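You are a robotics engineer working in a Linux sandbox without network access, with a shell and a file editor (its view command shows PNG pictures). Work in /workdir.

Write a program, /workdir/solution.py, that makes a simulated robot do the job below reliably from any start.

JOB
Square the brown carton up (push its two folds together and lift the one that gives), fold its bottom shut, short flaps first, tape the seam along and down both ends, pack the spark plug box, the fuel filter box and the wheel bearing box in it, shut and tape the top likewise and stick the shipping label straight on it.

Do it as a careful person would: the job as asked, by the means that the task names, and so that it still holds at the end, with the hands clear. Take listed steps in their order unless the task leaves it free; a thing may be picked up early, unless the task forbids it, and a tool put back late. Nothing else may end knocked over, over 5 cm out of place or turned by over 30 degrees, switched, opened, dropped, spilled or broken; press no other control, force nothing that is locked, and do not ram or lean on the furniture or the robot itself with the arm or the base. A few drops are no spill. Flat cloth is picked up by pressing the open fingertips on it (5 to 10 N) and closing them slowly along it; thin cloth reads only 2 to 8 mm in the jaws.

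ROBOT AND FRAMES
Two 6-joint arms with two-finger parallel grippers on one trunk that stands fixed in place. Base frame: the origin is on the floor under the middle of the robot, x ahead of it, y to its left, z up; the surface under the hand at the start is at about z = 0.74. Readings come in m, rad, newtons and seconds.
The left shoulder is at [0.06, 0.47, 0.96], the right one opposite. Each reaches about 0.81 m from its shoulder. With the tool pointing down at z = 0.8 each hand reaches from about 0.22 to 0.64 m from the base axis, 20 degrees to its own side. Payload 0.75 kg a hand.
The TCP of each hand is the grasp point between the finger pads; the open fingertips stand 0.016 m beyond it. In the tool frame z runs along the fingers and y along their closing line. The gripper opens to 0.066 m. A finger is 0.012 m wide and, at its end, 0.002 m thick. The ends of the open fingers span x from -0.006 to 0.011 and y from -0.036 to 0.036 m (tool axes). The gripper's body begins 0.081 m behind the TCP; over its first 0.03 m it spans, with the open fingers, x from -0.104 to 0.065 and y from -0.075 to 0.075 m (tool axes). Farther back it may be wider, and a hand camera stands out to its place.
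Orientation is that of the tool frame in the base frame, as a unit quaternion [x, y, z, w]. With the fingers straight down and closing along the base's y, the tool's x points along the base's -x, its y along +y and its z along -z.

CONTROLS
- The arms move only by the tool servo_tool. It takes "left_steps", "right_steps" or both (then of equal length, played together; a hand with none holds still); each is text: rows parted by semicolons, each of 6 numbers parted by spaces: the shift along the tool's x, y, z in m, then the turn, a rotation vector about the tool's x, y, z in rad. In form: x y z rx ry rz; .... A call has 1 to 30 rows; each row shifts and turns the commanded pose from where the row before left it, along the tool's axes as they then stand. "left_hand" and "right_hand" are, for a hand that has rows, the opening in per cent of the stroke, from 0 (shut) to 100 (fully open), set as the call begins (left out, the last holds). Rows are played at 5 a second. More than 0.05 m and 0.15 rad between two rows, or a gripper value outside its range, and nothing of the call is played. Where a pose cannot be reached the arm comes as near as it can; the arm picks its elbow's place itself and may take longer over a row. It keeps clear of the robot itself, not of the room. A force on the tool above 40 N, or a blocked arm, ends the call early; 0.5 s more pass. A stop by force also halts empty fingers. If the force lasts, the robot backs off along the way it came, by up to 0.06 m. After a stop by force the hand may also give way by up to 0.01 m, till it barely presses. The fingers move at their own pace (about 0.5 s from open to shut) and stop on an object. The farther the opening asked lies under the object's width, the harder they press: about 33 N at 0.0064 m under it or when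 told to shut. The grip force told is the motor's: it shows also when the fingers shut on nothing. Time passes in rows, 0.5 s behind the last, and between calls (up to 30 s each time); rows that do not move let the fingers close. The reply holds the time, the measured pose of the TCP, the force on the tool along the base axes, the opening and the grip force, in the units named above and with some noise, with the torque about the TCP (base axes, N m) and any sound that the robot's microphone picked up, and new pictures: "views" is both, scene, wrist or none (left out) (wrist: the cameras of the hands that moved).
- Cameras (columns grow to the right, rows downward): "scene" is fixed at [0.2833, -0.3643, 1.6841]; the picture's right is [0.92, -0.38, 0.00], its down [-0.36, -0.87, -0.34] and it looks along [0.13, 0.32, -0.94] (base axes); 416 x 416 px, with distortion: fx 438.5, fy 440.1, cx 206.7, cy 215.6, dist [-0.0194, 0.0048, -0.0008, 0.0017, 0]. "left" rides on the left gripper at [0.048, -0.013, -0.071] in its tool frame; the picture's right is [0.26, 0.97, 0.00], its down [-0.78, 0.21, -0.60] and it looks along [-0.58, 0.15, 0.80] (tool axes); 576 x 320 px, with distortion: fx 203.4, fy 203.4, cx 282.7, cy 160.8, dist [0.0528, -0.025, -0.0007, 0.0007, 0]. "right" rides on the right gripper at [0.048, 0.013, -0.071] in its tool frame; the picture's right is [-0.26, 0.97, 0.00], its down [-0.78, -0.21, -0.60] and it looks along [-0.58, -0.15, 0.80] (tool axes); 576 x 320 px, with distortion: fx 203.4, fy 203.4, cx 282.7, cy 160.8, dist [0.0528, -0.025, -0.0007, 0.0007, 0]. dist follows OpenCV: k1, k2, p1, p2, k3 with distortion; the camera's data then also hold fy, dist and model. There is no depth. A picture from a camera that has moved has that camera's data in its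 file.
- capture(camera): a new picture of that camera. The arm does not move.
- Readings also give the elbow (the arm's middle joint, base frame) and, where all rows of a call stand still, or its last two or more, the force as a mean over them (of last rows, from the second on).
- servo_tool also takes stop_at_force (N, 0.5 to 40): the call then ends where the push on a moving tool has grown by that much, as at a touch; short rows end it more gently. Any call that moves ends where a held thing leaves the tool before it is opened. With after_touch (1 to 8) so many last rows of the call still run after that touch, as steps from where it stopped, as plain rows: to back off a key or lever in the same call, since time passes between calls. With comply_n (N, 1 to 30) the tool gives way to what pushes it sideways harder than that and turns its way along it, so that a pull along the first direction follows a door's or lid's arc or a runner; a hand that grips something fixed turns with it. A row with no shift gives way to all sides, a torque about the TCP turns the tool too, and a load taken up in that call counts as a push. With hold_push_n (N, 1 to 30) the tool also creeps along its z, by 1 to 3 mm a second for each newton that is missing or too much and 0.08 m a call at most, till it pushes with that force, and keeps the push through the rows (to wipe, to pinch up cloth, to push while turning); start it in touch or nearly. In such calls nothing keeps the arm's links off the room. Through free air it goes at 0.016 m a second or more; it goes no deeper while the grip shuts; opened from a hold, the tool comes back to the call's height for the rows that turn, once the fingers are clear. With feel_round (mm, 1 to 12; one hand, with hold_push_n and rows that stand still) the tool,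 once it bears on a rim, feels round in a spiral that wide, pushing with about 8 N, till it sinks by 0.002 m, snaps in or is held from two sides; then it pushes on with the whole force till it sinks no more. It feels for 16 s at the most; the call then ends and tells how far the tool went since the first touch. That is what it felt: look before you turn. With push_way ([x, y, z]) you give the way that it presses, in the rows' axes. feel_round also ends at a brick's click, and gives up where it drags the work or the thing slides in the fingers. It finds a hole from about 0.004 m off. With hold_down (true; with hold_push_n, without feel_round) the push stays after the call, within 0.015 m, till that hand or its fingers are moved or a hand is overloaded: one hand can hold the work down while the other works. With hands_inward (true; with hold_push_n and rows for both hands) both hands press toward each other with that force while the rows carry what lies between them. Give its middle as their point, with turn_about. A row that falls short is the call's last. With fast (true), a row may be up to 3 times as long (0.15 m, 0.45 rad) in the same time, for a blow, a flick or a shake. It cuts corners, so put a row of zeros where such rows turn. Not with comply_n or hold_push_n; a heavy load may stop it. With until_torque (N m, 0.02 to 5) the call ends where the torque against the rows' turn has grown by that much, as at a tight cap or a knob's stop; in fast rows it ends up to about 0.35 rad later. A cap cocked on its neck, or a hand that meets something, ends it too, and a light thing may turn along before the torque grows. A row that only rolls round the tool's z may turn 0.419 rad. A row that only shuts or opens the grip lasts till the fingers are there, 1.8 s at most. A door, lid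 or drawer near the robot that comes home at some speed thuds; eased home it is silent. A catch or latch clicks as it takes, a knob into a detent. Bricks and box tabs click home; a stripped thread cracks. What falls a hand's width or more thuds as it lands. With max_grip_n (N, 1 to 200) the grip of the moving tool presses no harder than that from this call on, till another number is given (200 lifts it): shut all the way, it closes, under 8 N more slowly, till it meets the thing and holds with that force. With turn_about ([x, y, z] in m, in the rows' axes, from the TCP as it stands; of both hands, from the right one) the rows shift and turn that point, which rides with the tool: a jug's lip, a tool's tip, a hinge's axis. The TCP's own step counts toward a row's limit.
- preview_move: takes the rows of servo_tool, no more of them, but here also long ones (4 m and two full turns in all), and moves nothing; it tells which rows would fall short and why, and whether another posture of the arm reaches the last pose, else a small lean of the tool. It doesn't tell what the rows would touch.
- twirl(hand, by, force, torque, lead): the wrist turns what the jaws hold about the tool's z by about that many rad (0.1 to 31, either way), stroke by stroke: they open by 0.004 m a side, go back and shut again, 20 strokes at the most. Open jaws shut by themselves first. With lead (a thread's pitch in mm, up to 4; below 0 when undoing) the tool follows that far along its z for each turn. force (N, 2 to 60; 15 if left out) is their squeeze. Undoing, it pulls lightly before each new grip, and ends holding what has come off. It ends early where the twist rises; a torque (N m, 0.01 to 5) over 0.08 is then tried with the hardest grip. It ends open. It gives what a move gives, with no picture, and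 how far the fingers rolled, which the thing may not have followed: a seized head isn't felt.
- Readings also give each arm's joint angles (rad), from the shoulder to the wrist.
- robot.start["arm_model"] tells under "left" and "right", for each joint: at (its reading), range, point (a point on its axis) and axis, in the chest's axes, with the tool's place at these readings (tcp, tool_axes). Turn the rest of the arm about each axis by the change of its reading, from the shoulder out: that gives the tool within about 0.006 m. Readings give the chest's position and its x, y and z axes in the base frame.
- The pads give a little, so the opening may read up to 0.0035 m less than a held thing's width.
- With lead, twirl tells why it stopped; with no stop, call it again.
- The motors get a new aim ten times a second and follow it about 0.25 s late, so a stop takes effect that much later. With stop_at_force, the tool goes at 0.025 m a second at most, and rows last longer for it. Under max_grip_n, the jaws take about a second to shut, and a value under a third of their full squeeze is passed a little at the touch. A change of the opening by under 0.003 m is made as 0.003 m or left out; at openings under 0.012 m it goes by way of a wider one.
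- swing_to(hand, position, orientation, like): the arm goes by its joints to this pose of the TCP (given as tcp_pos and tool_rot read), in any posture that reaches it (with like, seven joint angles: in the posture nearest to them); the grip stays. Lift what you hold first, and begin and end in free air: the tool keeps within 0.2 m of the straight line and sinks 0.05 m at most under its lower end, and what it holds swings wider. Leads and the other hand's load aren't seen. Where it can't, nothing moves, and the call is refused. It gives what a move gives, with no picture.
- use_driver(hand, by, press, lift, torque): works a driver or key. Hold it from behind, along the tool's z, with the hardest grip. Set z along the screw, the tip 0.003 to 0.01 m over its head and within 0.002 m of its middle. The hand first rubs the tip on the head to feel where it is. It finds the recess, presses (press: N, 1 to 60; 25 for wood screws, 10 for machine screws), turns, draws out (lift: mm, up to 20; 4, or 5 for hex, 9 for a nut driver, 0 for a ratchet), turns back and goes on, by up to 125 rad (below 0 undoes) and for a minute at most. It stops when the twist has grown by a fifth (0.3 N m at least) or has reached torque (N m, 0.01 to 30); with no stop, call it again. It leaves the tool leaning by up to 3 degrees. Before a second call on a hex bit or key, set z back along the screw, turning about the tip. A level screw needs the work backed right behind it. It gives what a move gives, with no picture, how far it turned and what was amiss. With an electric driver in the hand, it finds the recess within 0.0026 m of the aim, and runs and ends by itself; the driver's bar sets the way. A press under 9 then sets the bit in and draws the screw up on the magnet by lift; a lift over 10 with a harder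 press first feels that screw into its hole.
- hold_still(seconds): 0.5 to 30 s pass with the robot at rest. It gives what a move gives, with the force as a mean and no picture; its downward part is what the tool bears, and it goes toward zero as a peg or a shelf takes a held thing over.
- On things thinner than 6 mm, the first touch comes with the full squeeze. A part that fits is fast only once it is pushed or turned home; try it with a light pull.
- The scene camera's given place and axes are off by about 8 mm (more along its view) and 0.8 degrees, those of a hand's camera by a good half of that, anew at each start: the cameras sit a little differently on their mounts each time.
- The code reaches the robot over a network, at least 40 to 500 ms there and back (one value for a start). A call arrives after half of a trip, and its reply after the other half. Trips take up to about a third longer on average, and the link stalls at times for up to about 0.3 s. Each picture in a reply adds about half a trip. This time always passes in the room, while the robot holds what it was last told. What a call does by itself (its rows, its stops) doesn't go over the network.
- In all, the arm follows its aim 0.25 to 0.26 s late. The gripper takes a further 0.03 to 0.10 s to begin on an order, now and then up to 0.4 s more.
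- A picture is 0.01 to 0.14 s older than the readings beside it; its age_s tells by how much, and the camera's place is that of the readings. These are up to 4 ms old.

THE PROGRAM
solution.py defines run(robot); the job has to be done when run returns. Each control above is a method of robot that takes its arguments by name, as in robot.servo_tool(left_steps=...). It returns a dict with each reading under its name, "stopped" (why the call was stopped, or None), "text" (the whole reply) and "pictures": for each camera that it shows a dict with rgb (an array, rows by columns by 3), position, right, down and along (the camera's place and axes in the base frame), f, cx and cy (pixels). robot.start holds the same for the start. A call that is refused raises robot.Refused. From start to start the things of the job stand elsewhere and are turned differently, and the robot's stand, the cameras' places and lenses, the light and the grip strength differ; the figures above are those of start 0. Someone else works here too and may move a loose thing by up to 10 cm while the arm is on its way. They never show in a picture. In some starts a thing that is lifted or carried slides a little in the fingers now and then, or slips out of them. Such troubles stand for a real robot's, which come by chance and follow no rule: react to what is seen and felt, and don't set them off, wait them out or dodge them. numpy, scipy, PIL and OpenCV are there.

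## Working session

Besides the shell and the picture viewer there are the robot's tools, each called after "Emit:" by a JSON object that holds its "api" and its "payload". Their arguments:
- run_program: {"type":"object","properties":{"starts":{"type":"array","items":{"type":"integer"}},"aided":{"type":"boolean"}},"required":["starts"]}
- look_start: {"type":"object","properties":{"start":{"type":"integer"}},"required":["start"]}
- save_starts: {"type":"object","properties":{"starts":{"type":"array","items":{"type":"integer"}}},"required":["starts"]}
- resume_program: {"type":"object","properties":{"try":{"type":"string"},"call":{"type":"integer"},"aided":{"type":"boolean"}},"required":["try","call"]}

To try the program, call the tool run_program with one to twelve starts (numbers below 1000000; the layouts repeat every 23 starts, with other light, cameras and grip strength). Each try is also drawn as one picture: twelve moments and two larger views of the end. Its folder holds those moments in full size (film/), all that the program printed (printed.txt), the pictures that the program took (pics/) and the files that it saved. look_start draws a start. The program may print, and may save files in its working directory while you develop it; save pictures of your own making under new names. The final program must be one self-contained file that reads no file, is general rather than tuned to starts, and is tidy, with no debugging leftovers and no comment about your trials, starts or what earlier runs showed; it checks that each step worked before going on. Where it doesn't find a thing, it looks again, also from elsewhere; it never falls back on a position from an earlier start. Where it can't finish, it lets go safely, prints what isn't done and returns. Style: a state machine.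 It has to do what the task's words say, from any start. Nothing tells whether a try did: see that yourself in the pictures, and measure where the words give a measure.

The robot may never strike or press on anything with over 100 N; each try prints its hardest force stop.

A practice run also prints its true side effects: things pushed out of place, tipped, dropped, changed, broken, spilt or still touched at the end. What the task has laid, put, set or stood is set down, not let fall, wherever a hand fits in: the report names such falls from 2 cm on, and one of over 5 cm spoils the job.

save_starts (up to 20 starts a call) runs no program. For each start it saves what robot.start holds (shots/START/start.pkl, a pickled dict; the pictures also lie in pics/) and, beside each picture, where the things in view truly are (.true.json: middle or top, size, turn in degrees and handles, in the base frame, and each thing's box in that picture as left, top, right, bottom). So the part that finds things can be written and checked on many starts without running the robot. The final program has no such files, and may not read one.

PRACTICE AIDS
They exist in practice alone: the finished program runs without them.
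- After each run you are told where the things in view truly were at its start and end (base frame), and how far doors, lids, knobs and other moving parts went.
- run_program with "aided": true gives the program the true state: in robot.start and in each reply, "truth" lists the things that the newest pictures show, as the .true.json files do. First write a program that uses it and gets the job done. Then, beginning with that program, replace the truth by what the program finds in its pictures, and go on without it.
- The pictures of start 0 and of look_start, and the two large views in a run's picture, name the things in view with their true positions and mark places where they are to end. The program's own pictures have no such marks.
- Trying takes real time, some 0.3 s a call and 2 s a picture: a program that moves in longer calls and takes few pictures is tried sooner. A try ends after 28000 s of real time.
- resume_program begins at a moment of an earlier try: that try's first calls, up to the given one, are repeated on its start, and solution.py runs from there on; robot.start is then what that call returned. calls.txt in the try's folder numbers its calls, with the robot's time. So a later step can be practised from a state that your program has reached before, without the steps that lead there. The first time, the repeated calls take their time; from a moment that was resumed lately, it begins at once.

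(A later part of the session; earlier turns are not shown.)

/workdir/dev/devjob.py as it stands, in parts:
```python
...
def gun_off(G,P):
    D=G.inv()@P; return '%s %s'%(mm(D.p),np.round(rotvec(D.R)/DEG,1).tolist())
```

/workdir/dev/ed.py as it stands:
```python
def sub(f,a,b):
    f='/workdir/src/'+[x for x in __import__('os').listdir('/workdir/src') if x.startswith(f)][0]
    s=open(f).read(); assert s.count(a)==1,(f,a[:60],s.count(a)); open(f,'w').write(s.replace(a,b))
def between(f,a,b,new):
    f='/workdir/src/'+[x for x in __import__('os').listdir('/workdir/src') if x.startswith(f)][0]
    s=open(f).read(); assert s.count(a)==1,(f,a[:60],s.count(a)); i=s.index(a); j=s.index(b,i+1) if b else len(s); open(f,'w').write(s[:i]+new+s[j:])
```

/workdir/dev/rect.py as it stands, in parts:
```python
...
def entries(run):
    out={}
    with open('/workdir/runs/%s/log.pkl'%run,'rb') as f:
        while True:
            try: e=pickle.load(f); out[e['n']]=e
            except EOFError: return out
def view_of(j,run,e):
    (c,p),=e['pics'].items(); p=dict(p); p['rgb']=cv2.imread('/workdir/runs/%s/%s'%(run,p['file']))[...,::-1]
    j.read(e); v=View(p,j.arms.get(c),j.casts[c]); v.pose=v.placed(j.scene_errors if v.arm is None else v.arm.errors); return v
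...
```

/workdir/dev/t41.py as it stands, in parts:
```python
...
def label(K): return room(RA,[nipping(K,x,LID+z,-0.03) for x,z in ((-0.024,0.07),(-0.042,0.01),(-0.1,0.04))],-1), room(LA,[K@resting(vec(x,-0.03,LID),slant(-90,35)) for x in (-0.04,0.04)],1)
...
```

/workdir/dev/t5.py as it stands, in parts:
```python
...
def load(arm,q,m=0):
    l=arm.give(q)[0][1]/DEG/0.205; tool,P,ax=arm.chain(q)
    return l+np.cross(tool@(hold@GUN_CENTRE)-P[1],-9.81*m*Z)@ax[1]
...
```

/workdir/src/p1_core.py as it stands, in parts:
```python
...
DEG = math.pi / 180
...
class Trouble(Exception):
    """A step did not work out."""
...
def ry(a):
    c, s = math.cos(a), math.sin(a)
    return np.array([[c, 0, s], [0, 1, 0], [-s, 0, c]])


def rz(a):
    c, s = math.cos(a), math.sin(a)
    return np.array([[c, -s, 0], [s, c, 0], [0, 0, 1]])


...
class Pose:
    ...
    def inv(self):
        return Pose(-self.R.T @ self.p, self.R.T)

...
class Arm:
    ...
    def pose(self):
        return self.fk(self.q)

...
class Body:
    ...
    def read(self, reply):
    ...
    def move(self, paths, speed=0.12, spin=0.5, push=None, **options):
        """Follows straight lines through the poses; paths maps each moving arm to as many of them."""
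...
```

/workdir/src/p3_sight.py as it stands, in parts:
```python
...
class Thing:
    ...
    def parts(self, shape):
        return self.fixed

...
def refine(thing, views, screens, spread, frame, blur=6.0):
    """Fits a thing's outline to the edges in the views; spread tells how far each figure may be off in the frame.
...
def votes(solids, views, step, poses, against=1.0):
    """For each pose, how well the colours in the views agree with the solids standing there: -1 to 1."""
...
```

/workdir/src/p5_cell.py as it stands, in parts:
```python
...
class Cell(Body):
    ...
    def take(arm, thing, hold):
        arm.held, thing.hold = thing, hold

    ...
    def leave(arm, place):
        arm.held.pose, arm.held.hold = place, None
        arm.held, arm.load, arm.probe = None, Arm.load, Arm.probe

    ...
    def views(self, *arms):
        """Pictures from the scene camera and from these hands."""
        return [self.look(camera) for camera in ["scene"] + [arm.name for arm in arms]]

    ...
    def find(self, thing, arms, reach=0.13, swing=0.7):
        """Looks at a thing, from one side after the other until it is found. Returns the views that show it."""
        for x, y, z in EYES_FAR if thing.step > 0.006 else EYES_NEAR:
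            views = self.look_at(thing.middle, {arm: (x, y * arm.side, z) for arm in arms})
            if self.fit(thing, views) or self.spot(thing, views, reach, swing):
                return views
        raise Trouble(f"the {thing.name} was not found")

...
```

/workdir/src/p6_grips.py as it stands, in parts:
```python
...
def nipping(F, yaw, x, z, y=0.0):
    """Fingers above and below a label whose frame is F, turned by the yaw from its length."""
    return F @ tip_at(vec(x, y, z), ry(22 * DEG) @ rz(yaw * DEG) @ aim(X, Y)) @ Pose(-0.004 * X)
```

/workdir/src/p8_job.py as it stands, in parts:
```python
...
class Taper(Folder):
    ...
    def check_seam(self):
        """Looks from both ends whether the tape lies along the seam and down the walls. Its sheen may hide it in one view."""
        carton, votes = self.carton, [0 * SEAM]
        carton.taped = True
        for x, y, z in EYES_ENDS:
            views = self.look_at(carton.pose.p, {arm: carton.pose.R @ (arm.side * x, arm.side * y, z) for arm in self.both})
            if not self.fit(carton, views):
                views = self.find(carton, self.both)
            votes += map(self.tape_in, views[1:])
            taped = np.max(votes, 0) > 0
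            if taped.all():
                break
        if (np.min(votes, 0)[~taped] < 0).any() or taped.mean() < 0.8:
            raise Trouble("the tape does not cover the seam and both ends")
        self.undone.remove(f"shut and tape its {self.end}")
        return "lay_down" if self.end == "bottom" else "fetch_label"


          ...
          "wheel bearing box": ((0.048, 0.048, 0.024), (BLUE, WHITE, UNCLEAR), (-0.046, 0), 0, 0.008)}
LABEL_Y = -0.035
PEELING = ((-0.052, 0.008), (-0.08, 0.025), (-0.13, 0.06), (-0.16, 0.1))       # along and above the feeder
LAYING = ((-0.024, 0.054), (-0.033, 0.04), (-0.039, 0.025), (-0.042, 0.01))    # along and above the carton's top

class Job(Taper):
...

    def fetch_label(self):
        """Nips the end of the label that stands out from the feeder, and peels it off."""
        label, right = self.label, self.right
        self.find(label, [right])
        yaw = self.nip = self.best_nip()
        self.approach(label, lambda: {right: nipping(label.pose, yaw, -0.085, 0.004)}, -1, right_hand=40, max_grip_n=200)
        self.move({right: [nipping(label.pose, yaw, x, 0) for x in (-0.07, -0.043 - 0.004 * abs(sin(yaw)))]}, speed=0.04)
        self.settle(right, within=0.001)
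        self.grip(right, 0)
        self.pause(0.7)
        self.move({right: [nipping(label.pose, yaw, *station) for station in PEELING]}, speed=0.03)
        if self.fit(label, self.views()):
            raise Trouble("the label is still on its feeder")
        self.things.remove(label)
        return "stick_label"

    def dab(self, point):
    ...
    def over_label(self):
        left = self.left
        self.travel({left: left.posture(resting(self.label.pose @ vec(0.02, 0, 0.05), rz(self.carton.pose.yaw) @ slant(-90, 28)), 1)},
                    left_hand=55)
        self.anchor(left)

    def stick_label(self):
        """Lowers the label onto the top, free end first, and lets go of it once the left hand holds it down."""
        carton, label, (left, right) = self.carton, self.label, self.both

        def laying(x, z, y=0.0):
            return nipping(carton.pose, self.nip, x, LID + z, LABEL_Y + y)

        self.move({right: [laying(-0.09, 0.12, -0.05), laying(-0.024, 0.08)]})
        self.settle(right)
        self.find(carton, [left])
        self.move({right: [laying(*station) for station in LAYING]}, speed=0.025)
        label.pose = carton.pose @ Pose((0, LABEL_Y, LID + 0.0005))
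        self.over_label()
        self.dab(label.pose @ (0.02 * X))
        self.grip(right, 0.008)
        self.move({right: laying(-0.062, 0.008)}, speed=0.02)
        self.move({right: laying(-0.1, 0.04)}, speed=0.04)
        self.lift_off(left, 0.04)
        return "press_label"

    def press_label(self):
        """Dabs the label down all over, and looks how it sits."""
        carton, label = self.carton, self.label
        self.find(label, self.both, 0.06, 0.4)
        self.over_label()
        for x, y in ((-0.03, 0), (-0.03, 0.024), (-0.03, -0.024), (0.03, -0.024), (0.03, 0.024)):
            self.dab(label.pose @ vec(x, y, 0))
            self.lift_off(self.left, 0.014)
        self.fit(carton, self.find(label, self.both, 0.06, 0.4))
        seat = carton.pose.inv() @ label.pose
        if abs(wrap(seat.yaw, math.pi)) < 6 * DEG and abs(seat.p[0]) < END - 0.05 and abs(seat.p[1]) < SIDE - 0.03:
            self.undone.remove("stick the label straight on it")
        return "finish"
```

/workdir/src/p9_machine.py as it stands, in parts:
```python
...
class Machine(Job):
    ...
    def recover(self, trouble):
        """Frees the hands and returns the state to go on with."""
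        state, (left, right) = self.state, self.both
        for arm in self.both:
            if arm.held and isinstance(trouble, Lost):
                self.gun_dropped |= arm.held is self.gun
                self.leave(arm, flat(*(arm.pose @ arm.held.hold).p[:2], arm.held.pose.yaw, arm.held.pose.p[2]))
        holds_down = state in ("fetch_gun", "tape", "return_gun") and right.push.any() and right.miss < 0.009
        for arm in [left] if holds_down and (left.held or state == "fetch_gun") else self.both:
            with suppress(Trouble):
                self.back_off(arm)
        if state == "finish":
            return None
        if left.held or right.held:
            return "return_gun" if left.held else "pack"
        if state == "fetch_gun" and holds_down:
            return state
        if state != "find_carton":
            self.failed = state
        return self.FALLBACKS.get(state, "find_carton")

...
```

View /workdir/v/a.png

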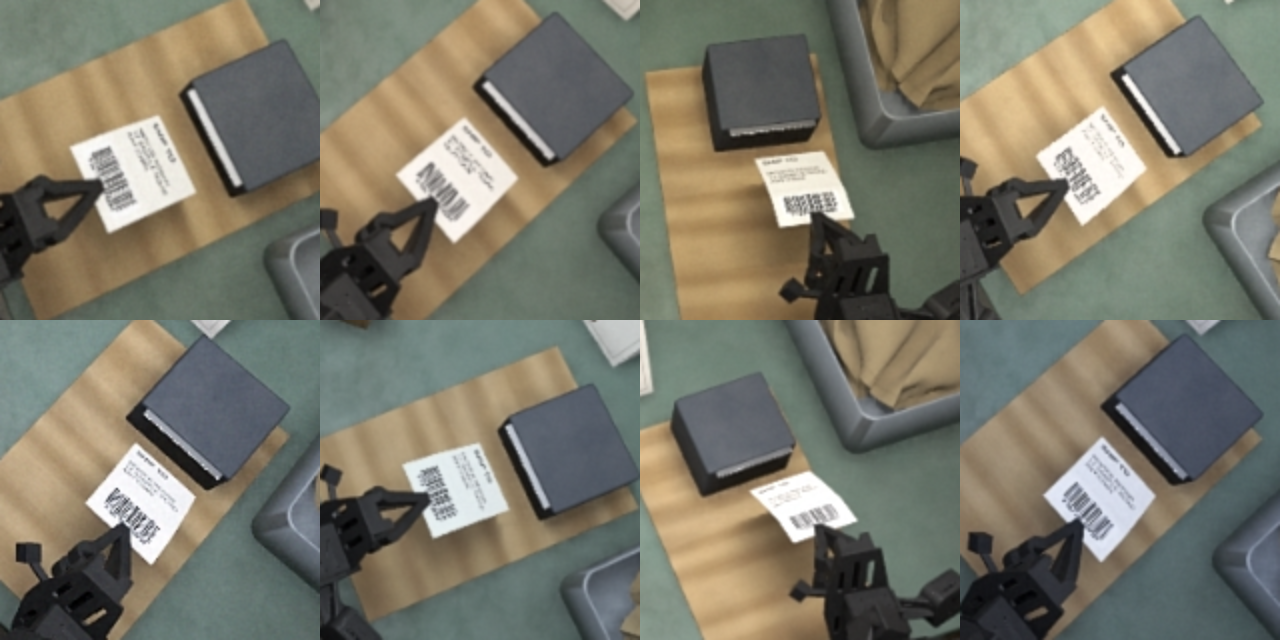

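```bash
cd /workdir; grep -n "^class Thing" -A48 src/p3_sight.py; cat > dev/t21.py <<'E'
from rect import *
for f in sorted(glob.glob('/workdir/runs/10[27]_*/ck_*_fetch_label.pkl')):
    run=f.split('/')[-2]; j,n=pickle.load(open(f,'rb')); E=entries(run)
    if f!=sorted(glob.glob('/workdir/runs/%s/ck_*_fetch_label.pkl'%run))[0]: continue
    o=[]; L=j.label; P=L.pose
    for k in range(n+1,min(n+24,max(E))):
        if not E[k]['pics']: j.read(E[k]); continue
        v=view_of(j,run,E[k])
        if v.arm is None:
            o.append('%.2f'%votes(L.parts(L.shape),[v],L.step,[P])[0])
            if j.right.width<0.004 and j.right.pose.p[2]>0.9:
                L.pose=G=P@Pose((-0.16,0,0.1),ry(35*DEG))@Pose(0.043*X)
                o.append('held %.2f'%votes(L.parts(L.shape),[v],L.step,[G])[0])
                r=refine(L,[v],[],(0.006,0.006,0.002,0.01,0.15,0.1),Pose(G@(-0.043*X),G.R)); t=E[k].get('truth')
                o.append('%.2f/%d %s'%(*r,gun_off(G,L.pose))); break
    print(run[4:],*o)
E
cd dev; python3 t21.py
```

```text
58:class Thing:
59-    """Something on the table or in a hand: solids in a frame that may be found anew."""
60-
61-    spread = (0.02, 0.02, 0, 0, 0, 0.1)       # how far it may be off along and about each axis, then in its shape
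62-
63-    def __init__(self, name, parts, pose=None, step=0.005):
64-        self.name, self.fixed, self.pose, self.step = name, parts, pose or Pose(), step
65-        self.shape = np.zeros(0)
66-        self.hold = None                      # its pose in the frame of the tool that carries it
67-
68-    def parts(self, shape):
69-        return self.fixed
70-
71-    def moved(self, change, frame):
72-        """Pose and shape after a shift and turn in the frame and a change of the shape."""
73-        return frame @ nudge(change) @ frame.inv() @ self.pose, self.shape + change[6:]
74-
75-    def built(self, pose, shape):
76-        return [part.placed(pose) for part in self.parts(shape)]
77-
78-    @property
79-    def solids(self):
80-        return self.built(self.pose, self.shape)
81-
82-    @property
83-    def middle(self):
84-        return np.mean([solid.frame.p for solid in self.solids], axis=0)
85-
86-    @cached_property
87-    def cloud(self):
88-        return np.vstack([part.points(0.025) for part in self.parts(self.shape)])
89-
90-
91-class Outline:
92-    """Points on the visible outlines of solids in one view, with the edges that lie near each."""
93-
94-    def __init__(self, view, solids, screens, step, reach, only=None):
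95-        eye = view.pose.p
96-        chosen = [i for i, solid in enumerate(solids) if solid.colours and only in (None, i)]
97-        rims = [solids[i].contour(eye, step) for i in chosen]
98-        self.view, self.owner = view, np.repeat(chosen, [len(rim[0]) for rim in rims])
99-        self.local, runs = (np.vstack(part) for part in zip(*rims))
100-        points = self.points(solids)
101-        uv = view.project(points)
102-        along = view.project(self.points(solids, 0.001 * runs)) - uv
103-        seen = view.shows(uv) & (np.linalg.norm(along, axis=1) > 0.1)
104-        for solid in solids + screens:
105-            seen[seen] = ~solid.hides(eye, points[seen])
106-        inward = view.project(self.points(solids, -0.01 * self.local))[seen] - uv[seen]
start12 0.34 1.00 -0.14 held 0.98 0.93/70 [-4, -1, 1] [0.0, -1.9, 0.1]
start16 0.43 1.00 0.91 0.19 1.00 1.00
start17 0.35 1.00 -0.23 held 0.93 0.90/71 [-5, 2, 1] [-0.0, -1.8, -0.3]
start2 0.52 1.00 -0.14 held 0.97 0.93/68 [-1, 0, 2] [-0.1, -2.7, -0.2]
start20 0.99 1.00 -0.00 held 0.77 1.00/35 [-3, -3, 1] [-0.0, -1.5, -1.2]
start7 0.04 1.00 -0.21 held 0.98 0.97/71 [-5, -1, 1] [-0.0, -1.6, -0.2]
start0 0.63 1.00 -0.27 held 0.99 0.96/72 [-3, -2, 1] [0.0, -1.7, -0.3]
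start10 0.43 1.00 -0.15 held 0.98 0.94/65 [-6, -2, 1] [-0.0, -1.8, -0.3]
start14 0.18 1.00 -0.10 held 0.99 0.96/71 [-2, -1, 1] [-0.0, -1.8, -0.2]
start18 0.05 1.00 -0.13 held 0.98 0.96/71 [-2, -2, 1] [0.0, -2.1, -0.1]
start19 0.61 1.00 -0.08 held 0.98 0.96/70 [-3, 1, 1] [0.0, -2.2, -0.4]
start4 0.52 1.00 -0.09 held 0.98 0.96/69 [-5, -2, 1] [-0.0, -2.2, -0.2]
start6 0.86 1.00 -0.12 held 0.98 0.94/71 [-2, 0, 1] [0.0, -1.8, -0.2]
start9 0.20 1.00 -0.11 held 0.98 0.94/71 [-2, 0, 2] [-0.0, -2.3, -0.2]
```

```bash
cd /workdir; cat > dev/t21.py <<'E'
from rect import *
for f in sorted(glob.glob('/workdir/runs/10[27]_*/ck_*_stick_label.pkl')):
    run=f.split('/')[-2]; j,n=pickle.load(open(f,'rb')); E=entries(run)
    o=[]; L=j.label; vs=[]
    for k in range(n+1,min(n+24,max(E))):
        if not E[k]['pics']:
            if vs: break
            j.read(E[k]); continue
        vs.append(view_of(j,run,E[k]))
    for use in (vs[:1],vs):
      for d in (0,12,-12):
        G=j.right.pose@nipping(Pose(),j.nip,0,0).inv()@Pose(R=ry(33*DEG))@Pose(0.04*X); F=G@Pose(-0.04*X)
        L.pose=F@Pose(R=rz(d*DEG))@Pose(0.04*X)
        r=refine(L,use,[],(0.005,0.005,0.002,0.01,0.15,0.15),L.pose@Pose(-0.04*X),12.0)
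        o.append('%.2f/%d %.1f'%(*r,(G.inv()@L.pose).yaw/DEG))
    fin=[l for l in open('/workdir/runs/%s/log.txt'%run) if 'fit label' in l or 'fit carton' in l][-2:]
    print(run[4:],j.nip,*o,'|',[l.split('TRUE')[1].split(']')[1].split()[0] for l in fin])
E
cd dev; python3 t21.py; grep -n "held" ../src/p1_core.py
```

```text
start12 -10 0.95/60 -0.3 0.93/55 0.4 0.93/61 -1.4 0.88/76 -0.6 0.90/70 -0.1 0.88/74 -1.6 | ['y-47', 'h42.8']
start17 0 0.93/70 0.3 0.93/70 1.0 0.94/70 -0.6 0.93/89 -0.3 0.91/90 0.5 0.92/92 -1.0 | ['y-46', 'h42.8']
start2 0 0.96/72 0.0 0.94/72 0.7 0.96/71 -0.6 0.88/95 -0.1 0.88/95 0.6 0.92/90 -0.5 | ['y-46', 'h43.2']
start20 0 0.86/58 -0.1 0.85/60 1.7 0.88/57 -2.0 0.80/80 -0.7 0.83/82 0.3 0.81/80 -1.7 | ['y-47', 'h42.3']
start7 0 0.96/70 -0.0 0.97/70 0.7 0.96/70 -0.7 0.91/92 -0.1 0.95/93 0.4 0.92/91 -0.7 | ['y-47', 'h42.1']
start4 -10 0.92/71 0.1 0.90/71 1.1 0.91/70 -0.9 0.89/101 0.2 0.89/100 0.9 0.89/97 -0.5 | ['y-45', 'h44.1']
start6 0 0.91/69 -0.3 0.93/70 0.5 0.91/69 -1.1 0.93/103 -0.0 0.93/105 0.4 0.93/103 -0.5 | ['y-46', 'h43.4']
28:    """What the fingers held has left them."""
161:        self.held = None                  # the thing in the fingers
226:                         + ([self.held.hold @ self.held.cloud] if self.held else []))
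490:            paces = (0.14, 0.5, 0.9) if arm.held else (0.22, 0.68, 1.2)
498:        self.expect(arms, 0.011, "a hand is held up by something")
```

```bash
cd /workdir/dev; python3 - <<'E'
from ed import *
sub('p8','''        self.find(label, [right])
        yaw = self.nip''','''        if self.whiteness(self.find(label, [right])[-1:], label.pose) < 0.4:
            raise Trouble("the label is not on its feeder")
        yaw = self.nip''')
sub('p8','''        if self.fit(label, self.views()):
            raise Trouble("the label is still on its feeder")
        self.things.remove(label)
        return "stick_label"
''','''        views, hold = self.views(), nipping(Pose(), yaw, 0, 0).inv() @ DROOP
        if self.whiteness(views, right.pose @ hold) < self.whiteness(views, label.pose):
            raise Trouble("the label is still on its feeder")
        self.things.remove(label)
        self.take(right, label, hold)
        return "stick_label"
''')
sub('p8','''    def fetch_label(self):''','''    def whiteness(self, views, pose):
        """How well the views agree with the label being at the pose: -1 to 1."""
        return votes(self.label.fixed, views, self.label.step, [pose])[0]

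    def fetch_label(self):''')
sub('p8','''        self.find(carton, [left])
        self.move({right: [laying(*station) for station in LAYING]}, speed=0.025)
        label.pose = carton.pose @ Pose((0, LABEL_Y, LID + 0.0005))
''','''        views = self.find(carton, [left])
        label.pose = expected = right.pose @ label.hold
        if refine(label, views, [], (0.005, 0.005, 0.002, 0.01, 0.15, 0.15), expected @ DROOP.inv() @ Pose(R=DROOP.R), 12.0)[0] > 0.6:
            self.nip -= (expected.inv() @ label.pose).yaw / DEG
            label.hold = right.pose.inv() @ label.pose
        self.move({right: [laying(*station) for station in LAYING]}, speed=0.025)
        self.leave(right, carton.pose @ Pose((0, LABEL_Y, LID + 0.0005)))
''')
sub('p8','''LABEL_Y = -0.035
''','''LABEL_Y = -0.035
DROOP = Pose(R=ry(33 * DEG)) @ Pose(0.04 * X)                                  # the label as it hangs from the fingertips
''')
sub('p8','''        self.find(label, self.both, 0.06, 0.4)
        self.over_label()
''','''        self.find(label, self.both, 0.06, 0.4)
        if (abs(carton.pose.inv() @ label.pose.p - LID * Z) > (END - 0.03, SIDE - 0.02, 0.005)).any():
            raise Trouble("the label does not lie on the carton")
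        self.over_label()
''')
sub('p8','''        carton, votes = self.carton, [0 * SEAM]''','''        carton, seen = self.carton, [0 * SEAM]''')
sub('p8','''            votes += map(self.tape_in, views[1:])
            taped = np.max(votes, 0) > 0''','''            seen += map(self.tape_in, views[1:])
            taped = np.max(seen, 0) > 0''')
sub('p8','''(np.min(votes, 0)[~taped] < 0)''','''(np.min(seen, 0)[~taped] < 0)''')
sub('p9','''            return "return_gun" if left.held else "pack"''','''            return "return_gun" if left.held else "pack" if self.boxes else "stick_label"''')
E
cd ..; grep -B12 -A12 "TROUBLE fold_short" runs/107_start18/log.txt | cut -c1-170; grep -B6 -A14 "TROUBLE fetch_box" runs/107_start18/log.txt | cut -c1-170;  grep -B3 -A5 "TROUBLE return_gun" runs/107_start19/log.txt | cut -c1-170
```

```text
== stand_up bottom call 72 t113
 81 fit carton ok v3 0.57/462 d3,0.4 [419, 40, 849] h0.2 [-10, 0, 0, 0, 0] TRUE [418, 41, 851] h0.4 s10.5  rise79/-0
 93 fit carton ok v3 0.72/900 d2,1.0 [373, 36, 865] h35.0 [-1, -2, 0, 1, 0] TRUE [370, 38, 866] h34.5 s0.1 
== place bottom call 94 t148
== splay bottom call 94 t148
 100 fit carton ok v3 0.55/562 d2,0.7 [373, 38, 865] h35.7 [-2, -1, 1, 3, 0] TRUE [370, 38, 866] h34.5 s0.1 
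 112 fit carton ok v3 0.71/768 d0,0.1 [373, 38, 865] h35.8 [-3, -3, 1, -20, -22] TRUE [370, 39, 866] h35.4 s2.1 Bb-23 Fb-22
== place bottom call 113 t174
== fold_short bottom call 113 t174
 122 fit carton ok v3 0.75/460 d0,0.3 [373, 38, 865] h36.2 [-3, 0, 0, -19, -23] TRUE [370, 39, 866] h35.4 s2.1 Bb-23 Fb-22
 124 exp a flap does not give: l[-3, -4, 3] F[-7, 6, 3] r[2, 1, 5] F[-6, -10, 4]
 125 exp a flap does not give: l[-3, -4, 13] F[-13, 8, 10] r[3, 0, 13] F[-5, -14, 12]
TROUBLE fold_short bottom call 125 a flap does not give ['p7_carton.py", line 283, in fold_short', 'p7_carton.py", line 252, in bend', 'p1_core.py", line 471, in expect']
TRUE [369, 39, 866] h36.8 s-3.2 Bb-23 Fb-22 Lb83 Rb82
== find_carton bottom call 134 t201
== place bottom call 139 t210
== fold_short bottom call 139 t210
 148 fit carton ok v3 0.79/415 d1,1.2 [363, 40, 865] h39.8 [-5, 57, 44, -20, -22] TRUE [360, 40, 866] h39.0 s4.9 Bb-23 Fb-22 Lb44 Rb57
 162 fit carton ok v3 0.73/640 d3,1.0 [363, 43, 865] h38.7 [-5, 95, 96, -21, -21] TRUE [362, 46, 866] h37.7 s2.5 Bb-23 Fb-22 Lb97 Rb97
== fold_long bottom call 163 t240
 172 fit carton ok v3 0.79/568 d2,0.3 [365, 45, 865] h38.4 [-4, 98, 97, -20, -22] TRUE [362, 46, 866] h37.7 s2.5 Bb-23 Fb-22 Lb97 Rb97
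 184 fit carton ok v2 0.73/400 d2,0.5 [366, 45, 865] h39.0 [-3, 90, 89, 91, 88] TRUE [363, 47, 866] h38.1 s1.3 Bb90 Fb90 Lb90 Rb90
 190 fit carton ok v3 0.74/652 d4,1.5 [364, 48, 865] h40.5 [-4, 88, 90, 51, 53] TRUE [362, 49, 866] h39.4 s2.3 Bb52 Fb52 Lb90 Rb89
== place bottom call 191 t274
 200 fit carton ok v3 0.76/425 d2,0.4 [363, 46, 865] h40.1 [-4, 79, 89, 52, 54] TRUE [362, 50, 866] h39.6 s2.5 Bb52 Fb52 Lb90 Rb89
 361 fit carton ok v3 0.65/563 d4,1.3 [340, 22, 792] h23.1 [1, -2, 2, -63, -61] TRUE [337, 23, 792] h22.9 s1.3 Bb90 Bt-64 Fb90 Ft-64 Lb90
== place top call 362 t567
== fetch_box top call 362 t567
 365 fit spark  ok v2 0.65/65 d1,1.2 [297, -319, 759] h-88.9 TRUE [295, -321, 759] y-88
 369 fit spark  ok v2 0.89/18 d1,0.8 [296, -319, 759] h-88.1 TRUE [295, -321, 759] y-88
  #373 stopped in row 4 (right hand): the held thing left the tool; the commanded pose is now the measured one
TROUBLE fetch_box top call 373 the move was stopped: stopped in row 4 (right hand): the held thing left the tool; the commanded pose is now the measured one ['p8_job.py",
TRUE [337, 23, 792] h22.9 s1.3 Bt-64 Fb90 Ft-64
== fetch_box top call 382 t596
 385 fit spark  ok v2 0.70/76 d7,0.2 [296, -327, 759] h-87.9 TRUE [294, -328, 759] y-87
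 389 fit spark  ok v2 0.94/35 d0,0.1 [295, -327, 759] h-87.8 TRUE [294, -328, 759] y-87
== pack top call 393 t610
 398 fit carton ok v3 0.77/471 d1,0.2 [340, 23, 792] h23.2 [1, 2, 1, -61, -65] TRUE [337, 23, 792] h22.9 s1.3 Bb90 Bt-64 Fb90 Ft-64 Lb90
 399 gauge [1, 1, -2] [-0.0, 1.8, 0.3] [] TRUE [-1, 0, 2] yaw-0 tilt3
 409 fit carton ok v3 0.76/487 d0,0.1 [340, 23, 792] h23.3 [1, 2, 1, -62, -66] TRUE [337, 23, 792] h22.9 s1.3 Bb90 Bt-64 Fb90 Ft-64 Lb90
== place top call 410 t631
== fetch_box top call 410 t631
 413 fit fuel f ok v2 0.80/79 d1,0.6 [373, -341, 763] h-86.9 TRUE [371, -343, 763] y-88
 417 fit fuel f ok v2 0.76/55 d1,0.4 [372, -341, 763] h-87.3 TRUE [371, -343, 763] y-88
== pack top call 423 t647
 429 fit carton ok v3 0.68/460 d0,0.1 [340, 22, 792] h23.2 [1, 2, 1, -62, -65] TRUE [337, 23, 792] h22.9 s1.3 Bb90 Bt-64 Fb90 Ft-64 Lb90 Rb90
 281 roll [0.17, 0.09, 35.0] T [182, 0, 88] lean 31 ax [0, 0] r [-2, 1, -1] dw0.3
== return_gun bottom call 281 t483
 283 gauge [-1, -1, -5] [0.1, 1.5, -0.2] [] TRUE [-3, -6, 2] [-0.4, 0.4, -1.9]
TROUBLE return_gun bottom call 288 the left arm cannot follow a path near [0.501 0.337 0.849] ['p8_job.py", line 132, in return_gun', 'p1_core.py", line 453, in move']
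TRUE [376, 36, 866] h34.4 s2.2 Bb90 Fb90 Lb90 Rb90
== check_seam bottom call 296 t511
 300 fit carton ok v3 0.56/723 d4,0.6 [377, 38, 865] h35.4 [-4, 90, 90, 91, 91] TRUE [376, 36, 866] h34.4 s2.2 Bb90 Fb90 Lb90 Rb90
  tape l ...############## legs ['###################-------------']
  tape r ##############... legs ['####################------------']
--
 588 roll [0.17, 0.09, 35.0] T [182, -1, 87] lean 31 ax [0, 0] r [-3, -3, -2] dw0.9
== return_gun top call 588 t1000
 590 gauge [2, 3, -3] [-0.1, 1.0, 1.0] [] TRUE [1, 0, 2] [0.4, 0.2, -0.0]
TROUBLE return_gun top call 597 the left arm cannot follow a path near [0.5   0.339 0.846] ['p8_job.py", line 132, in return_gun', 'p1_core.py", line 453, in move']
TRUE [421, 68, 792] h42.8 s2.4 Bb90 Bt90 Ft90 Lt90 Rt90
== check_seam top call 605 t1029
 609 fit carton ok v3 0.64/637 d1,0.3 [422, 69, 792] h43.7 [0, 90, 90, 92, 92] TRUE [421, 68, 792] h42.8 s2.4 Bt90 Ft90 Lt90 Rt90
  tape l ...############## legs ['################################']
  tape r ##############... legs ['################################']
```

```bash
cd /workdir; cat src/p7_carton.py
```

```text
# ---------------------------------------------------------------- squaring, turning and folding the carton

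LANE = flat(0.43, 0.025, 0, TABLE)                # where the carton is opened and tumbled
WORK = {"bottom": flat(0.375, 0.035, 34 * DEG, TABLE), "packing": flat(0.348, 0.022, 24 * DEG, TABLE),
        "top": flat(0.423, 0.064, 42.5 * DEG, TABLE)}

# Stations of forks_on_folds. The tube is opened well past square, as it springs back, and then rolled onto an end wall.
OPENING = np.array([(8, 0, -0.035, 12, 2, 21, 0), (14, 0, -0.035, 13, 3, 16, 0), (22, 0, -0.035, 15, 4, 10, 0),
                    (30, 0, -0.035, 17, 6, 7, 0), (45, 4, -0.044, 22, 8, 4, 0), (60, 11, -0.052, 27, 8, 3, 0),
                    (90, 22, -0.09, 36, 8, 3, 0), (115, 35, -0.11, 44, 12, 3, 0), (130, 41, -0.12, 50, 16, 3, 0),
                    (138, 45, -0.13, 54, 20, 4, 0.001), (136, 55, -0.1, 46, 28, 5, 0.002),
                    (136, 66, -0.065, 37, 37, 5, 0.002), (134, 76, -0.02, 30, 44, 5, 0.002),
                    (120, 78, 0, 30, 44, 3, 0.001), (104, 82, 0.04, 28, 44, 2, 0), (88, 85, 0.068, 28, 42, 1, -0.001)])
LANDING = LANE @ Pose(0.058 * Y)                  # where that crease ends up
FORK_TRIES = ((12, 1, 22), (9, 3, 25), (15, 0, 25))   # tilts of the left and right fingers, and push
# Where along its fold the right hand may stand, and its opening there.
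FORK_SEATS = ((0, STROKE), (0.012, 0.054), (-0.012, 0.054), (0, 0.04), (0.02, 0.04), (-0.02, 0.04), (0.028, 0.024), (-0.028, 0.024))
SQUEEZE, LIFT = 14.0, 0.015
SQUEEZE_SHEAR = 2 * DEG                           # what the squeeze itself does to an open carton
SPLAY = {"bottom": (45, 22), "top": (115, 63)}    # how far the long flaps are bent outward, and where they stay


class Folder(Cell):
    """The states that work on the carton itself. Each returns the name of the next."""

    carton = spares_board = None
    boxes = ()                                    # those that are not yet packed
    end = "bottom"                                # the end that is being worked on
    shorts_down = False
    attempt = 0                                   # how often the present state has been entered before
    failed = None                                 # the state in which the carton was last seen to be amiss

    def flaps(self, *which):
        return self.carton.shape[list(which)] / DEG

    @property
    def splayed(self):
        return self.flaps(LEFT, RIGHT).max() < 14 - SPLAY[self.end][1]

    @property
    def loose(self):
        """Whether no flap keeps the carton square."""
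        return self.end == "bottom" and not self.shorts_down

    @property
    def bench(self):
        """Where the carton has to stand for what comes next."""
        return WORK["packing" if self.end == "top" and (self.boxes or self.splayed) else self.end]

    def astray(self, leeway):
        shift, swing = self.footing().gap(self.bench)
        return max(shift / 0.01, swing / (2.5 * DEG)) > leeway

    def fork_room(self, place, shift=0.0, width=STROKE):
        """How much room the hands have at the folds of a flat carton that lies at the place."""
        gaps = []
        for arm, tilt, frame, opening, spared in zip(self.both, FORK_TRIES[0], (place, place @ Pose(shift * X)),
                                                     (STROKE, width), (None, self.spares_board)):
            poses = [fork(arm.side, frame, arm.side * 0.19, 0.004 * (arm.side < 0), tilt)[0], forks_on_folds(arm.side, frame, *OPENING[4])[0]]
            if min(arm.room(pose, 1) for pose in poses) < 0.15:
                return -1.0
            solids = self.obstacles(self.carton, self.table, spared)
            gaps += [self.clearance(arm, [arm.ik(pose, 1) for pose in poses], solids, opening).min()]
        return min(gaps)

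    def best_seat(self):
        return max(FORK_SEATS, key=lambda seat: min(self.fork_room(self.carton.pose, *seat), 0.005) + 0.03 * seat[1])

    def best_place(self):
        """The place near by that leaves most room at the folds, and that the flat carton can be slid to."""
        now, outline = self.carton.pose, lattice((-0.126, -0.185, 0.003), (0.126, 0.185, 0.003))
        solids = self.obstacles(self.carton, self.table)

        def gaps(place):
            return np.array([solid.distance((place @ outline) * (1, 1, 0) + solid.frame.p[2] * Z).min() for solid in solids])

        def worth(place):
            shift, swing = now.gap(place)
            return min(self.fork_room(place), 0.012) - 0.03 * shift - 0.004 * swing - 0.02 * abs(place.p[0] - 0.45)

        allowed = np.minimum(gaps(now) - 0.001, 0.003)
        places = [flat(x, y, yaw * DEG, TABLE) for x in (0.42, 0.45, 0.48)
                  for y in now.p[1] + np.arange(-0.06, 0.061, 0.006) for yaw in range(-20, 21, 5)]
        for place in sorted(places, key=worth, reverse=True):
            if all((gaps(now.toward(place, t)) > allowed).all() for t in (0.25, 0.5, 0.75, 1)):
                return place
        return now

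    def make_room(self):
        """Slides the flat carton along the table if the fingers cannot get behind both of its folds."""
        blank, hands = self.carton, self.both
        if self.fork_room(blank.pose, *self.best_seat()) > 0.0045 - 0.0025 * self.attempt:
            return "square"
        self.approach(blank, lambda: {arm: dragging(arm.side, blank.pose, 0.05)[0] for arm in hands}, 1,
                      left_hand=100, right_hand=100)
        start, goal = blank.pose, self.best_place()
        self.follow(hands, dragging, [(start, 0.01)], speed=0.08)
        self.follow(hands, dragging, [(start,)], speed=0.02)
        self.press({arm: -9 * Z for arm in hands})
        beyond = start.toward(goal, 1.2)
        self.press({arm: dragging(arm.side, start, 0, 9, beyond)[1] for arm in hands}, 2)
        self.follow(hands, dragging, [(start.toward(goal, t), 0, 9, beyond) for t in (0.25, 0.5, 0.75, 1)], speed=0.02, spin=0.2)
        self.expect(hands, 0.02, "the flat carton does not slide")
        self.press({arm: 0 * Z for arm in hands})
        self.follow(hands, dragging, [(goal, 0.05)], speed=0.08)
        blank.pose = goal
        self.find(blank, hands)
        return "make_room"

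    def square(self):
        """Pushes the two folds together, lifts the right one, and leaves the opened tube on an end wall."""
        blank, hands = self.carton, self.both
        left_tilt, right_tilt, push = FORK_TRIES[self.attempt % len(FORK_TRIES)]
        shift, width = self.best_seat()

        def beside(side, out, left_up, right_up, force=0.0, left_down=0.0, right_down=0.0):
            if side > 0:
                return fork(1, blank.pose, out, left_up, left_tilt, force, left_down)
            return fork(-1, blank.pose @ Pose(shift * X), -out, right_up, right_tilt, force, right_down)

        def opening(side, way, *station):
            return forks_on_folds(side, blank.pose.toward(LANE, way) @ Pose(shift * X * (side < 0)), *station)

        self.approach(blank, lambda: {arm: beside(arm.side, 0.193, 0.05, 0.05)[0] for arm in hands}, 1,
                      left_hand=100, right_hand=100 * width / STROKE)
        if self.fork_room(blank.pose, shift, width) < -0.002:
            raise Trouble("there is no room for the fingers behind the folds")
        self.follow(hands, beside, [(0.193, 0.016, 0.016)], speed=0.08)
        self.settle(*hands)
        self.follow(hands, beside, [(0.191, 0, 0.006)], speed=0.03)
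        self.press({self.left: -7 * Z}, 3)
        self.follow(hands, beside, [(0.1835, -0.0015, 0.003, 0, 4, 2)], speed=0.02)
        self.press({arm: beside(arm.side, 0.1835, 0, 0, push, 9, 2)[1] for arm in hands})
        self.expect(hands, 0.01, "the fingers slid over a fold of the flat carton")
        self.follow(hands, beside, [(0.1835, -0.0015, 0.017, push, 9)], speed=0.01)
        self.expect(hands, 0.009, "the fold was not lifted")
        stations = np.column_stack([np.interp(range(len(OPENING)), (4, 8), (0, 1)), OPENING])
        for first, last in ((0, 3), (3, 5), (5, 9), (9, len(stations) - 1)):
            self.follow(hands, opening, make_interp_spline(range(len(stations)), stations, 1)(
                np.linspace(first, last, 3 * (last - first) + 1)), speed=0.04 if last < 6 else 0.06)
            self.expect(hands, 0.012, "the carton did not open between the hands")
        self.move({self.left: [self.left.target.shifted(d) for d in (0.03 * Y, vec(0, 0.09, 0.03))],
                   self.right: [self.right.target.shifted(d) for d in (vec(0, -0.02, 0.01), vec(0, -0.06, 0.15))]}, speed=0.08)
        self.adopt(make_tube(LANDING))
        self.find(self.carton, hands)
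        return "stand_up"

    def adopt(self, carton):
        """Takes this for the model of the carton from now on."""
        self.things[self.things.index(self.carton)] = self.carton = carton

    def footing(self):
        """Where the carton is on the table; for a lying one that leans, where it will be once it is squared."""
        K = self.carton.pose
        middle = K.p - 0.75 * END * K.R[2, 0] * K.R[:, 0]
        return flat(*middle[:2], math.atan2(-K.R[0, 1], K.R[1, 1]), TABLE)

    def carry(self, pitch, stops, leans):
        """Takes the carton between the hands as it lies at the pitch, and tips and turns it through the stops.

        Each stop is a place and a pitch. The leans turn the left and right fingers about the line between the hands.
        """
        carton, hands = self.carton, self.both
        above, ahead = 0.032 * (self.end == "top"), 0.016 * (not self.loose)      # keep the left hand off the robot's stand
        eaves = 0.05 * (self.end == "top" and self.splayed)
        wide = 0.03 + eaves + END * abs(math.sin(carton.shape[0])) * (pitch != 0)

        def holding(side, place, pitch, lift=0.0, force=0.0, out=0.0, shear=0.0):
            middle = carton.stood(place, pitch).shifted(lift * Z) @ Pose((ahead * (side > 0) - side * SIDE * shear, 0, above))
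            return palm(side, middle, leans[side < 0], force, out)

        self.approach(carton, lambda: {arm: holding(arm.side, self.footing(), pitch, 0.015, out=wide)[0] for arm in hands},
                      -1, left_hand=100, right_hand=0)
        start = (self.footing(), pitch)
        shear = carton.shape[0] - SQUEEZE_SHEAR if pitch == 0 and self.loose else 0.0
        carton.shape[0] = 0
        self.follow(hands, holding, [(*start, 0, 0, out, shear) for out in (wide - 0.015, 0)], speed=0.03)
        self.press({arm: holding(arm.side, *start, 0, SQUEEZE)[1] for arm in hands})
        self.expect(hands, 0.012, "the carton is not between the hands")
        self.follow(hands, holding, [(*start, LIFT, SQUEEZE)], speed=0.04)
        for (a, first), (b, last) in zip([start, *stops], stops):
            self.follow(hands, holding, [(a.toward(b, t), first + t * (last - first), LIFT, SQUEEZE)
                                         for t in np.linspace(0.1, 1, 10)], speed=0.08, spin=0.4)
            carton.pose = carton.stood(b, last)
            self.expect(hands, 0.012, "the carton slipped from between the hands")
        self.follow(hands, holding, [(*stops[-1], -0.001, SQUEEZE)], speed=0.02)
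        self.press({arm: 0 * Z for arm in hands})
        self.follow(hands, holding, [(*stops[-1], 0.002, 0, 0.012), (*stops[-1], 0.035, 0, 0.03 + 1.2 * eaves)], speed=0.04)

    def stand_up(self):
        """Stands the lying carton up, with the end that points toward the robot on top."""
        self.carry(-90, [(LANE, -10), (self.bench, 0)], (20, 10))
        self.find(self.carton, self.both)
        return "place"

    def place(self):
        """Sets the standing carton right if it is not square or not where the arms can work on it."""
        if self.astray(2 if self.loose else 1.4 if self.bench is WORK["packing"] else 1) or self.loose and abs(self.carton.shape[0]) > 5.5 * DEG:
            self.carry(0, [(self.bench, 0)], (15 * (not self.loose), 0))
            self.find(self.carton, self.both)
            return "place"
        if self.shorts_down:
            return "fold_long"
        if not self.splayed:
            return "splay"
        return "fetch_box" if self.end == "top" and self.boxes else "fold_short"

    def lay_down(self):
        """Tips the carton, whose bottom is taped, away from the robot, so that its top points toward it."""
        self.carry(0, [(LANE, 10), (LANE, 90)], (-15, -15))
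        self.find(self.carton, self.both)
        return "turn_to_top"

    def turn_to_top(self):
        self.adopt(Carton(self.carton.pose @ Pose(R=ry(math.pi)), [0] * 5 + [90 * DEG] * 4))
        self.end, self.shorts_down = "top", False
        return "stand_up"

    def guesses(self):
        """How the carton may lie after the last failure, each way with the state that goes on from there."""
        if self.failed in ("make_room", "square"):
            return [("make_room", make_flat_carton(LANE)), ("stand_up", make_tube(LANDING))]
        shape, splay = self.carton.shape, -SPLAY[self.end][1]
        if self.failed == "stand_up":
            ways = [("stand_up", -90, shape), ("place", 0, shape)]
        elif self.failed == "lay_down":
            ways = [("turn_to_top", 90, shape), ("lay_down", 0, shape)]
        else:
            flaps = itertools.product([88], (splay, 35, 90)) if self.shorts_down else itertools.product((0, 45, 88), (0, splay))
            ways = [("place", 0, np.r_[shape[0], np.repeat(angles, 2) * DEG, shape[5:]]) for angles in flaps]
        return [(state, Carton(self.carton.stood(self.footing(), pitch), shape)) for state, pitch, shape in ways]

    def find_carton(self):
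        """Looks how the carton lies after something has gone wrong with it."""
        x, y, z = EYES_FAR[self.attempt % len(EYES_FAR)]
        views = self.look_at(LANE @ (0.1 * Z), {arm: (x, y * arm.side, z) for arm in self.both})
        guesses, shares = self.guesses(), []
        for _, guess in guesses:
            seek(guess, views, 0.12, 0.6)
            shares.append(refine(guess, views, self.obstacles(self.carton, self.table), guess.spread, Pose(guess.pose.p))[0])
        if max(shares) < 0.45:
            raise Trouble("the carton does not lie in any way that can be worked on")
        state, guess = guesses[np.argmax(shares)]
        self.adopt(guess)
        return state

    def bend(self, grip, stations, speed=0.04, within=0.011):
        """Leads both hands along the arcs of two flaps."""
        self.follow(self.both, grip, [(self.carton.pose, *np.atleast_1d(station)) for station in stations], speed=speed)
        self.expect(self.both, within, "a flap does not give")

    def rise(self, height):
        self.move({arm: arm.target.shifted(height * Z) for arm in self.both})

    def splay(self):
        """Bends the long flaps outward, so that the hands have room over the opening."""
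        carton, hands = self.carton, self.both
        self.approach(carton, lambda: {arm: splaying(arm.side, carton.pose, -3)[0].shifted(0.045 * Z) for arm in hands}, 1,
                      left_hand=0, right_hand=0)
        self.bend(splaying, [(-3, 0)], 0.06)
        self.settle(*hands)
        most, rest = SPLAY[self.end]
        self.bend(splaying, np.arange(5, most + 1, 10))
        self.pause(2)
        self.bend(splaying, [(angle, 0) for angle in np.linspace(most - 20, 0.5 * rest - 8, 4)], 0.06)
        self.rise(0.06)
        carton.shape[[LEFT, RIGHT]] = -rest * DEG
        self.find(carton, hands)
        if not self.splayed:
            raise Trouble("the long flaps did not stay open")
        return "place"

    def fold_short(self):
        """Folds both short flaps deep into the carton, so that they spring back no farther than level."""
        carton, hands = self.carton, self.both
        self.approach(carton, lambda: {arm: folding_short(arm.side, carton.pose, -10)[0].shifted(0.045 * Z) for arm in hands},
                      1, left_hand=0, right_hand=0)
        self.bend(folding_short, [(-10, 0)], 0.08)
        self.settle(*hands)
        for angles in ((0, 15, 30, 45, 60), (75, 90, 105), (120, 135, 146, 156)):
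            self.bend(folding_short, angles)
        self.pause(2.5)
        self.bend(folding_short, [(angle, 0) for angle in (120, 90, 55)], 0.05)
        self.rise(0.04)
        carton.shape[[NEAR, FAR]] = 88 * DEG
        self.find(carton, hands)
        if self.flaps(NEAR, FAR).min() < 76:
            raise Trouble("the short flaps did not stay down")
        self.shorts_down = True
        return "fold_long"

    def fold_long(self):
        """Folds the long flaps over the short ones and leaves the right hand on both."""
        carton, (left, right) = self.carton, self.both
        first = self.flaps(LEFT, RIGHT).min()
        self.approach(carton, lambda: {arm: folding_long(arm.side, carton.pose, first, 0, 0.02)[0].shifted(0.06 * Z)
                                       for arm in self.both}, 1, left_hand=0, right_hand=0)
        self.bend(folding_long, [(first, 0, 0.02)], 0.1)
        self.settle(left, right)
        self.bend(folding_long, [(first, 0.3), *np.linspace(min(first + 8, 90), 90, 13)], within=0.012)
        K = carton.pose
        carton.shape[1:5] = 90 * DEG
        self.move({right: straddling(K, -0.015, 0.008)}, speed=0.005, right_hand=100)
        self.move({right: [straddling(K, -0.003, 0.008), straddling(K)]}, speed=0.02)
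        self.press({right: -18 * Z, left: 0 * Z})
        self.move({left: left.target.back(0.1).shifted(0.05 * Z)}, left_hand=100)
        self.expect([right], 0.009, "the long flaps are not down")
        self.find(carton, [left])
        if self.flaps(LEFT, RIGHT).min() < 80:
            raise Trouble("a long flap got away from the fingers")
        if not self.astray(1.3):
            return "fetch_gun"
        self.press({right: 0 * Z})
        self.move({right: right.target.shifted(0.08 * Z)}, speed=0.05)
        carton.shape[[LEFT, RIGHT]] = 35 * DEG
        self.find(carton, self.both)
        return "place"
```

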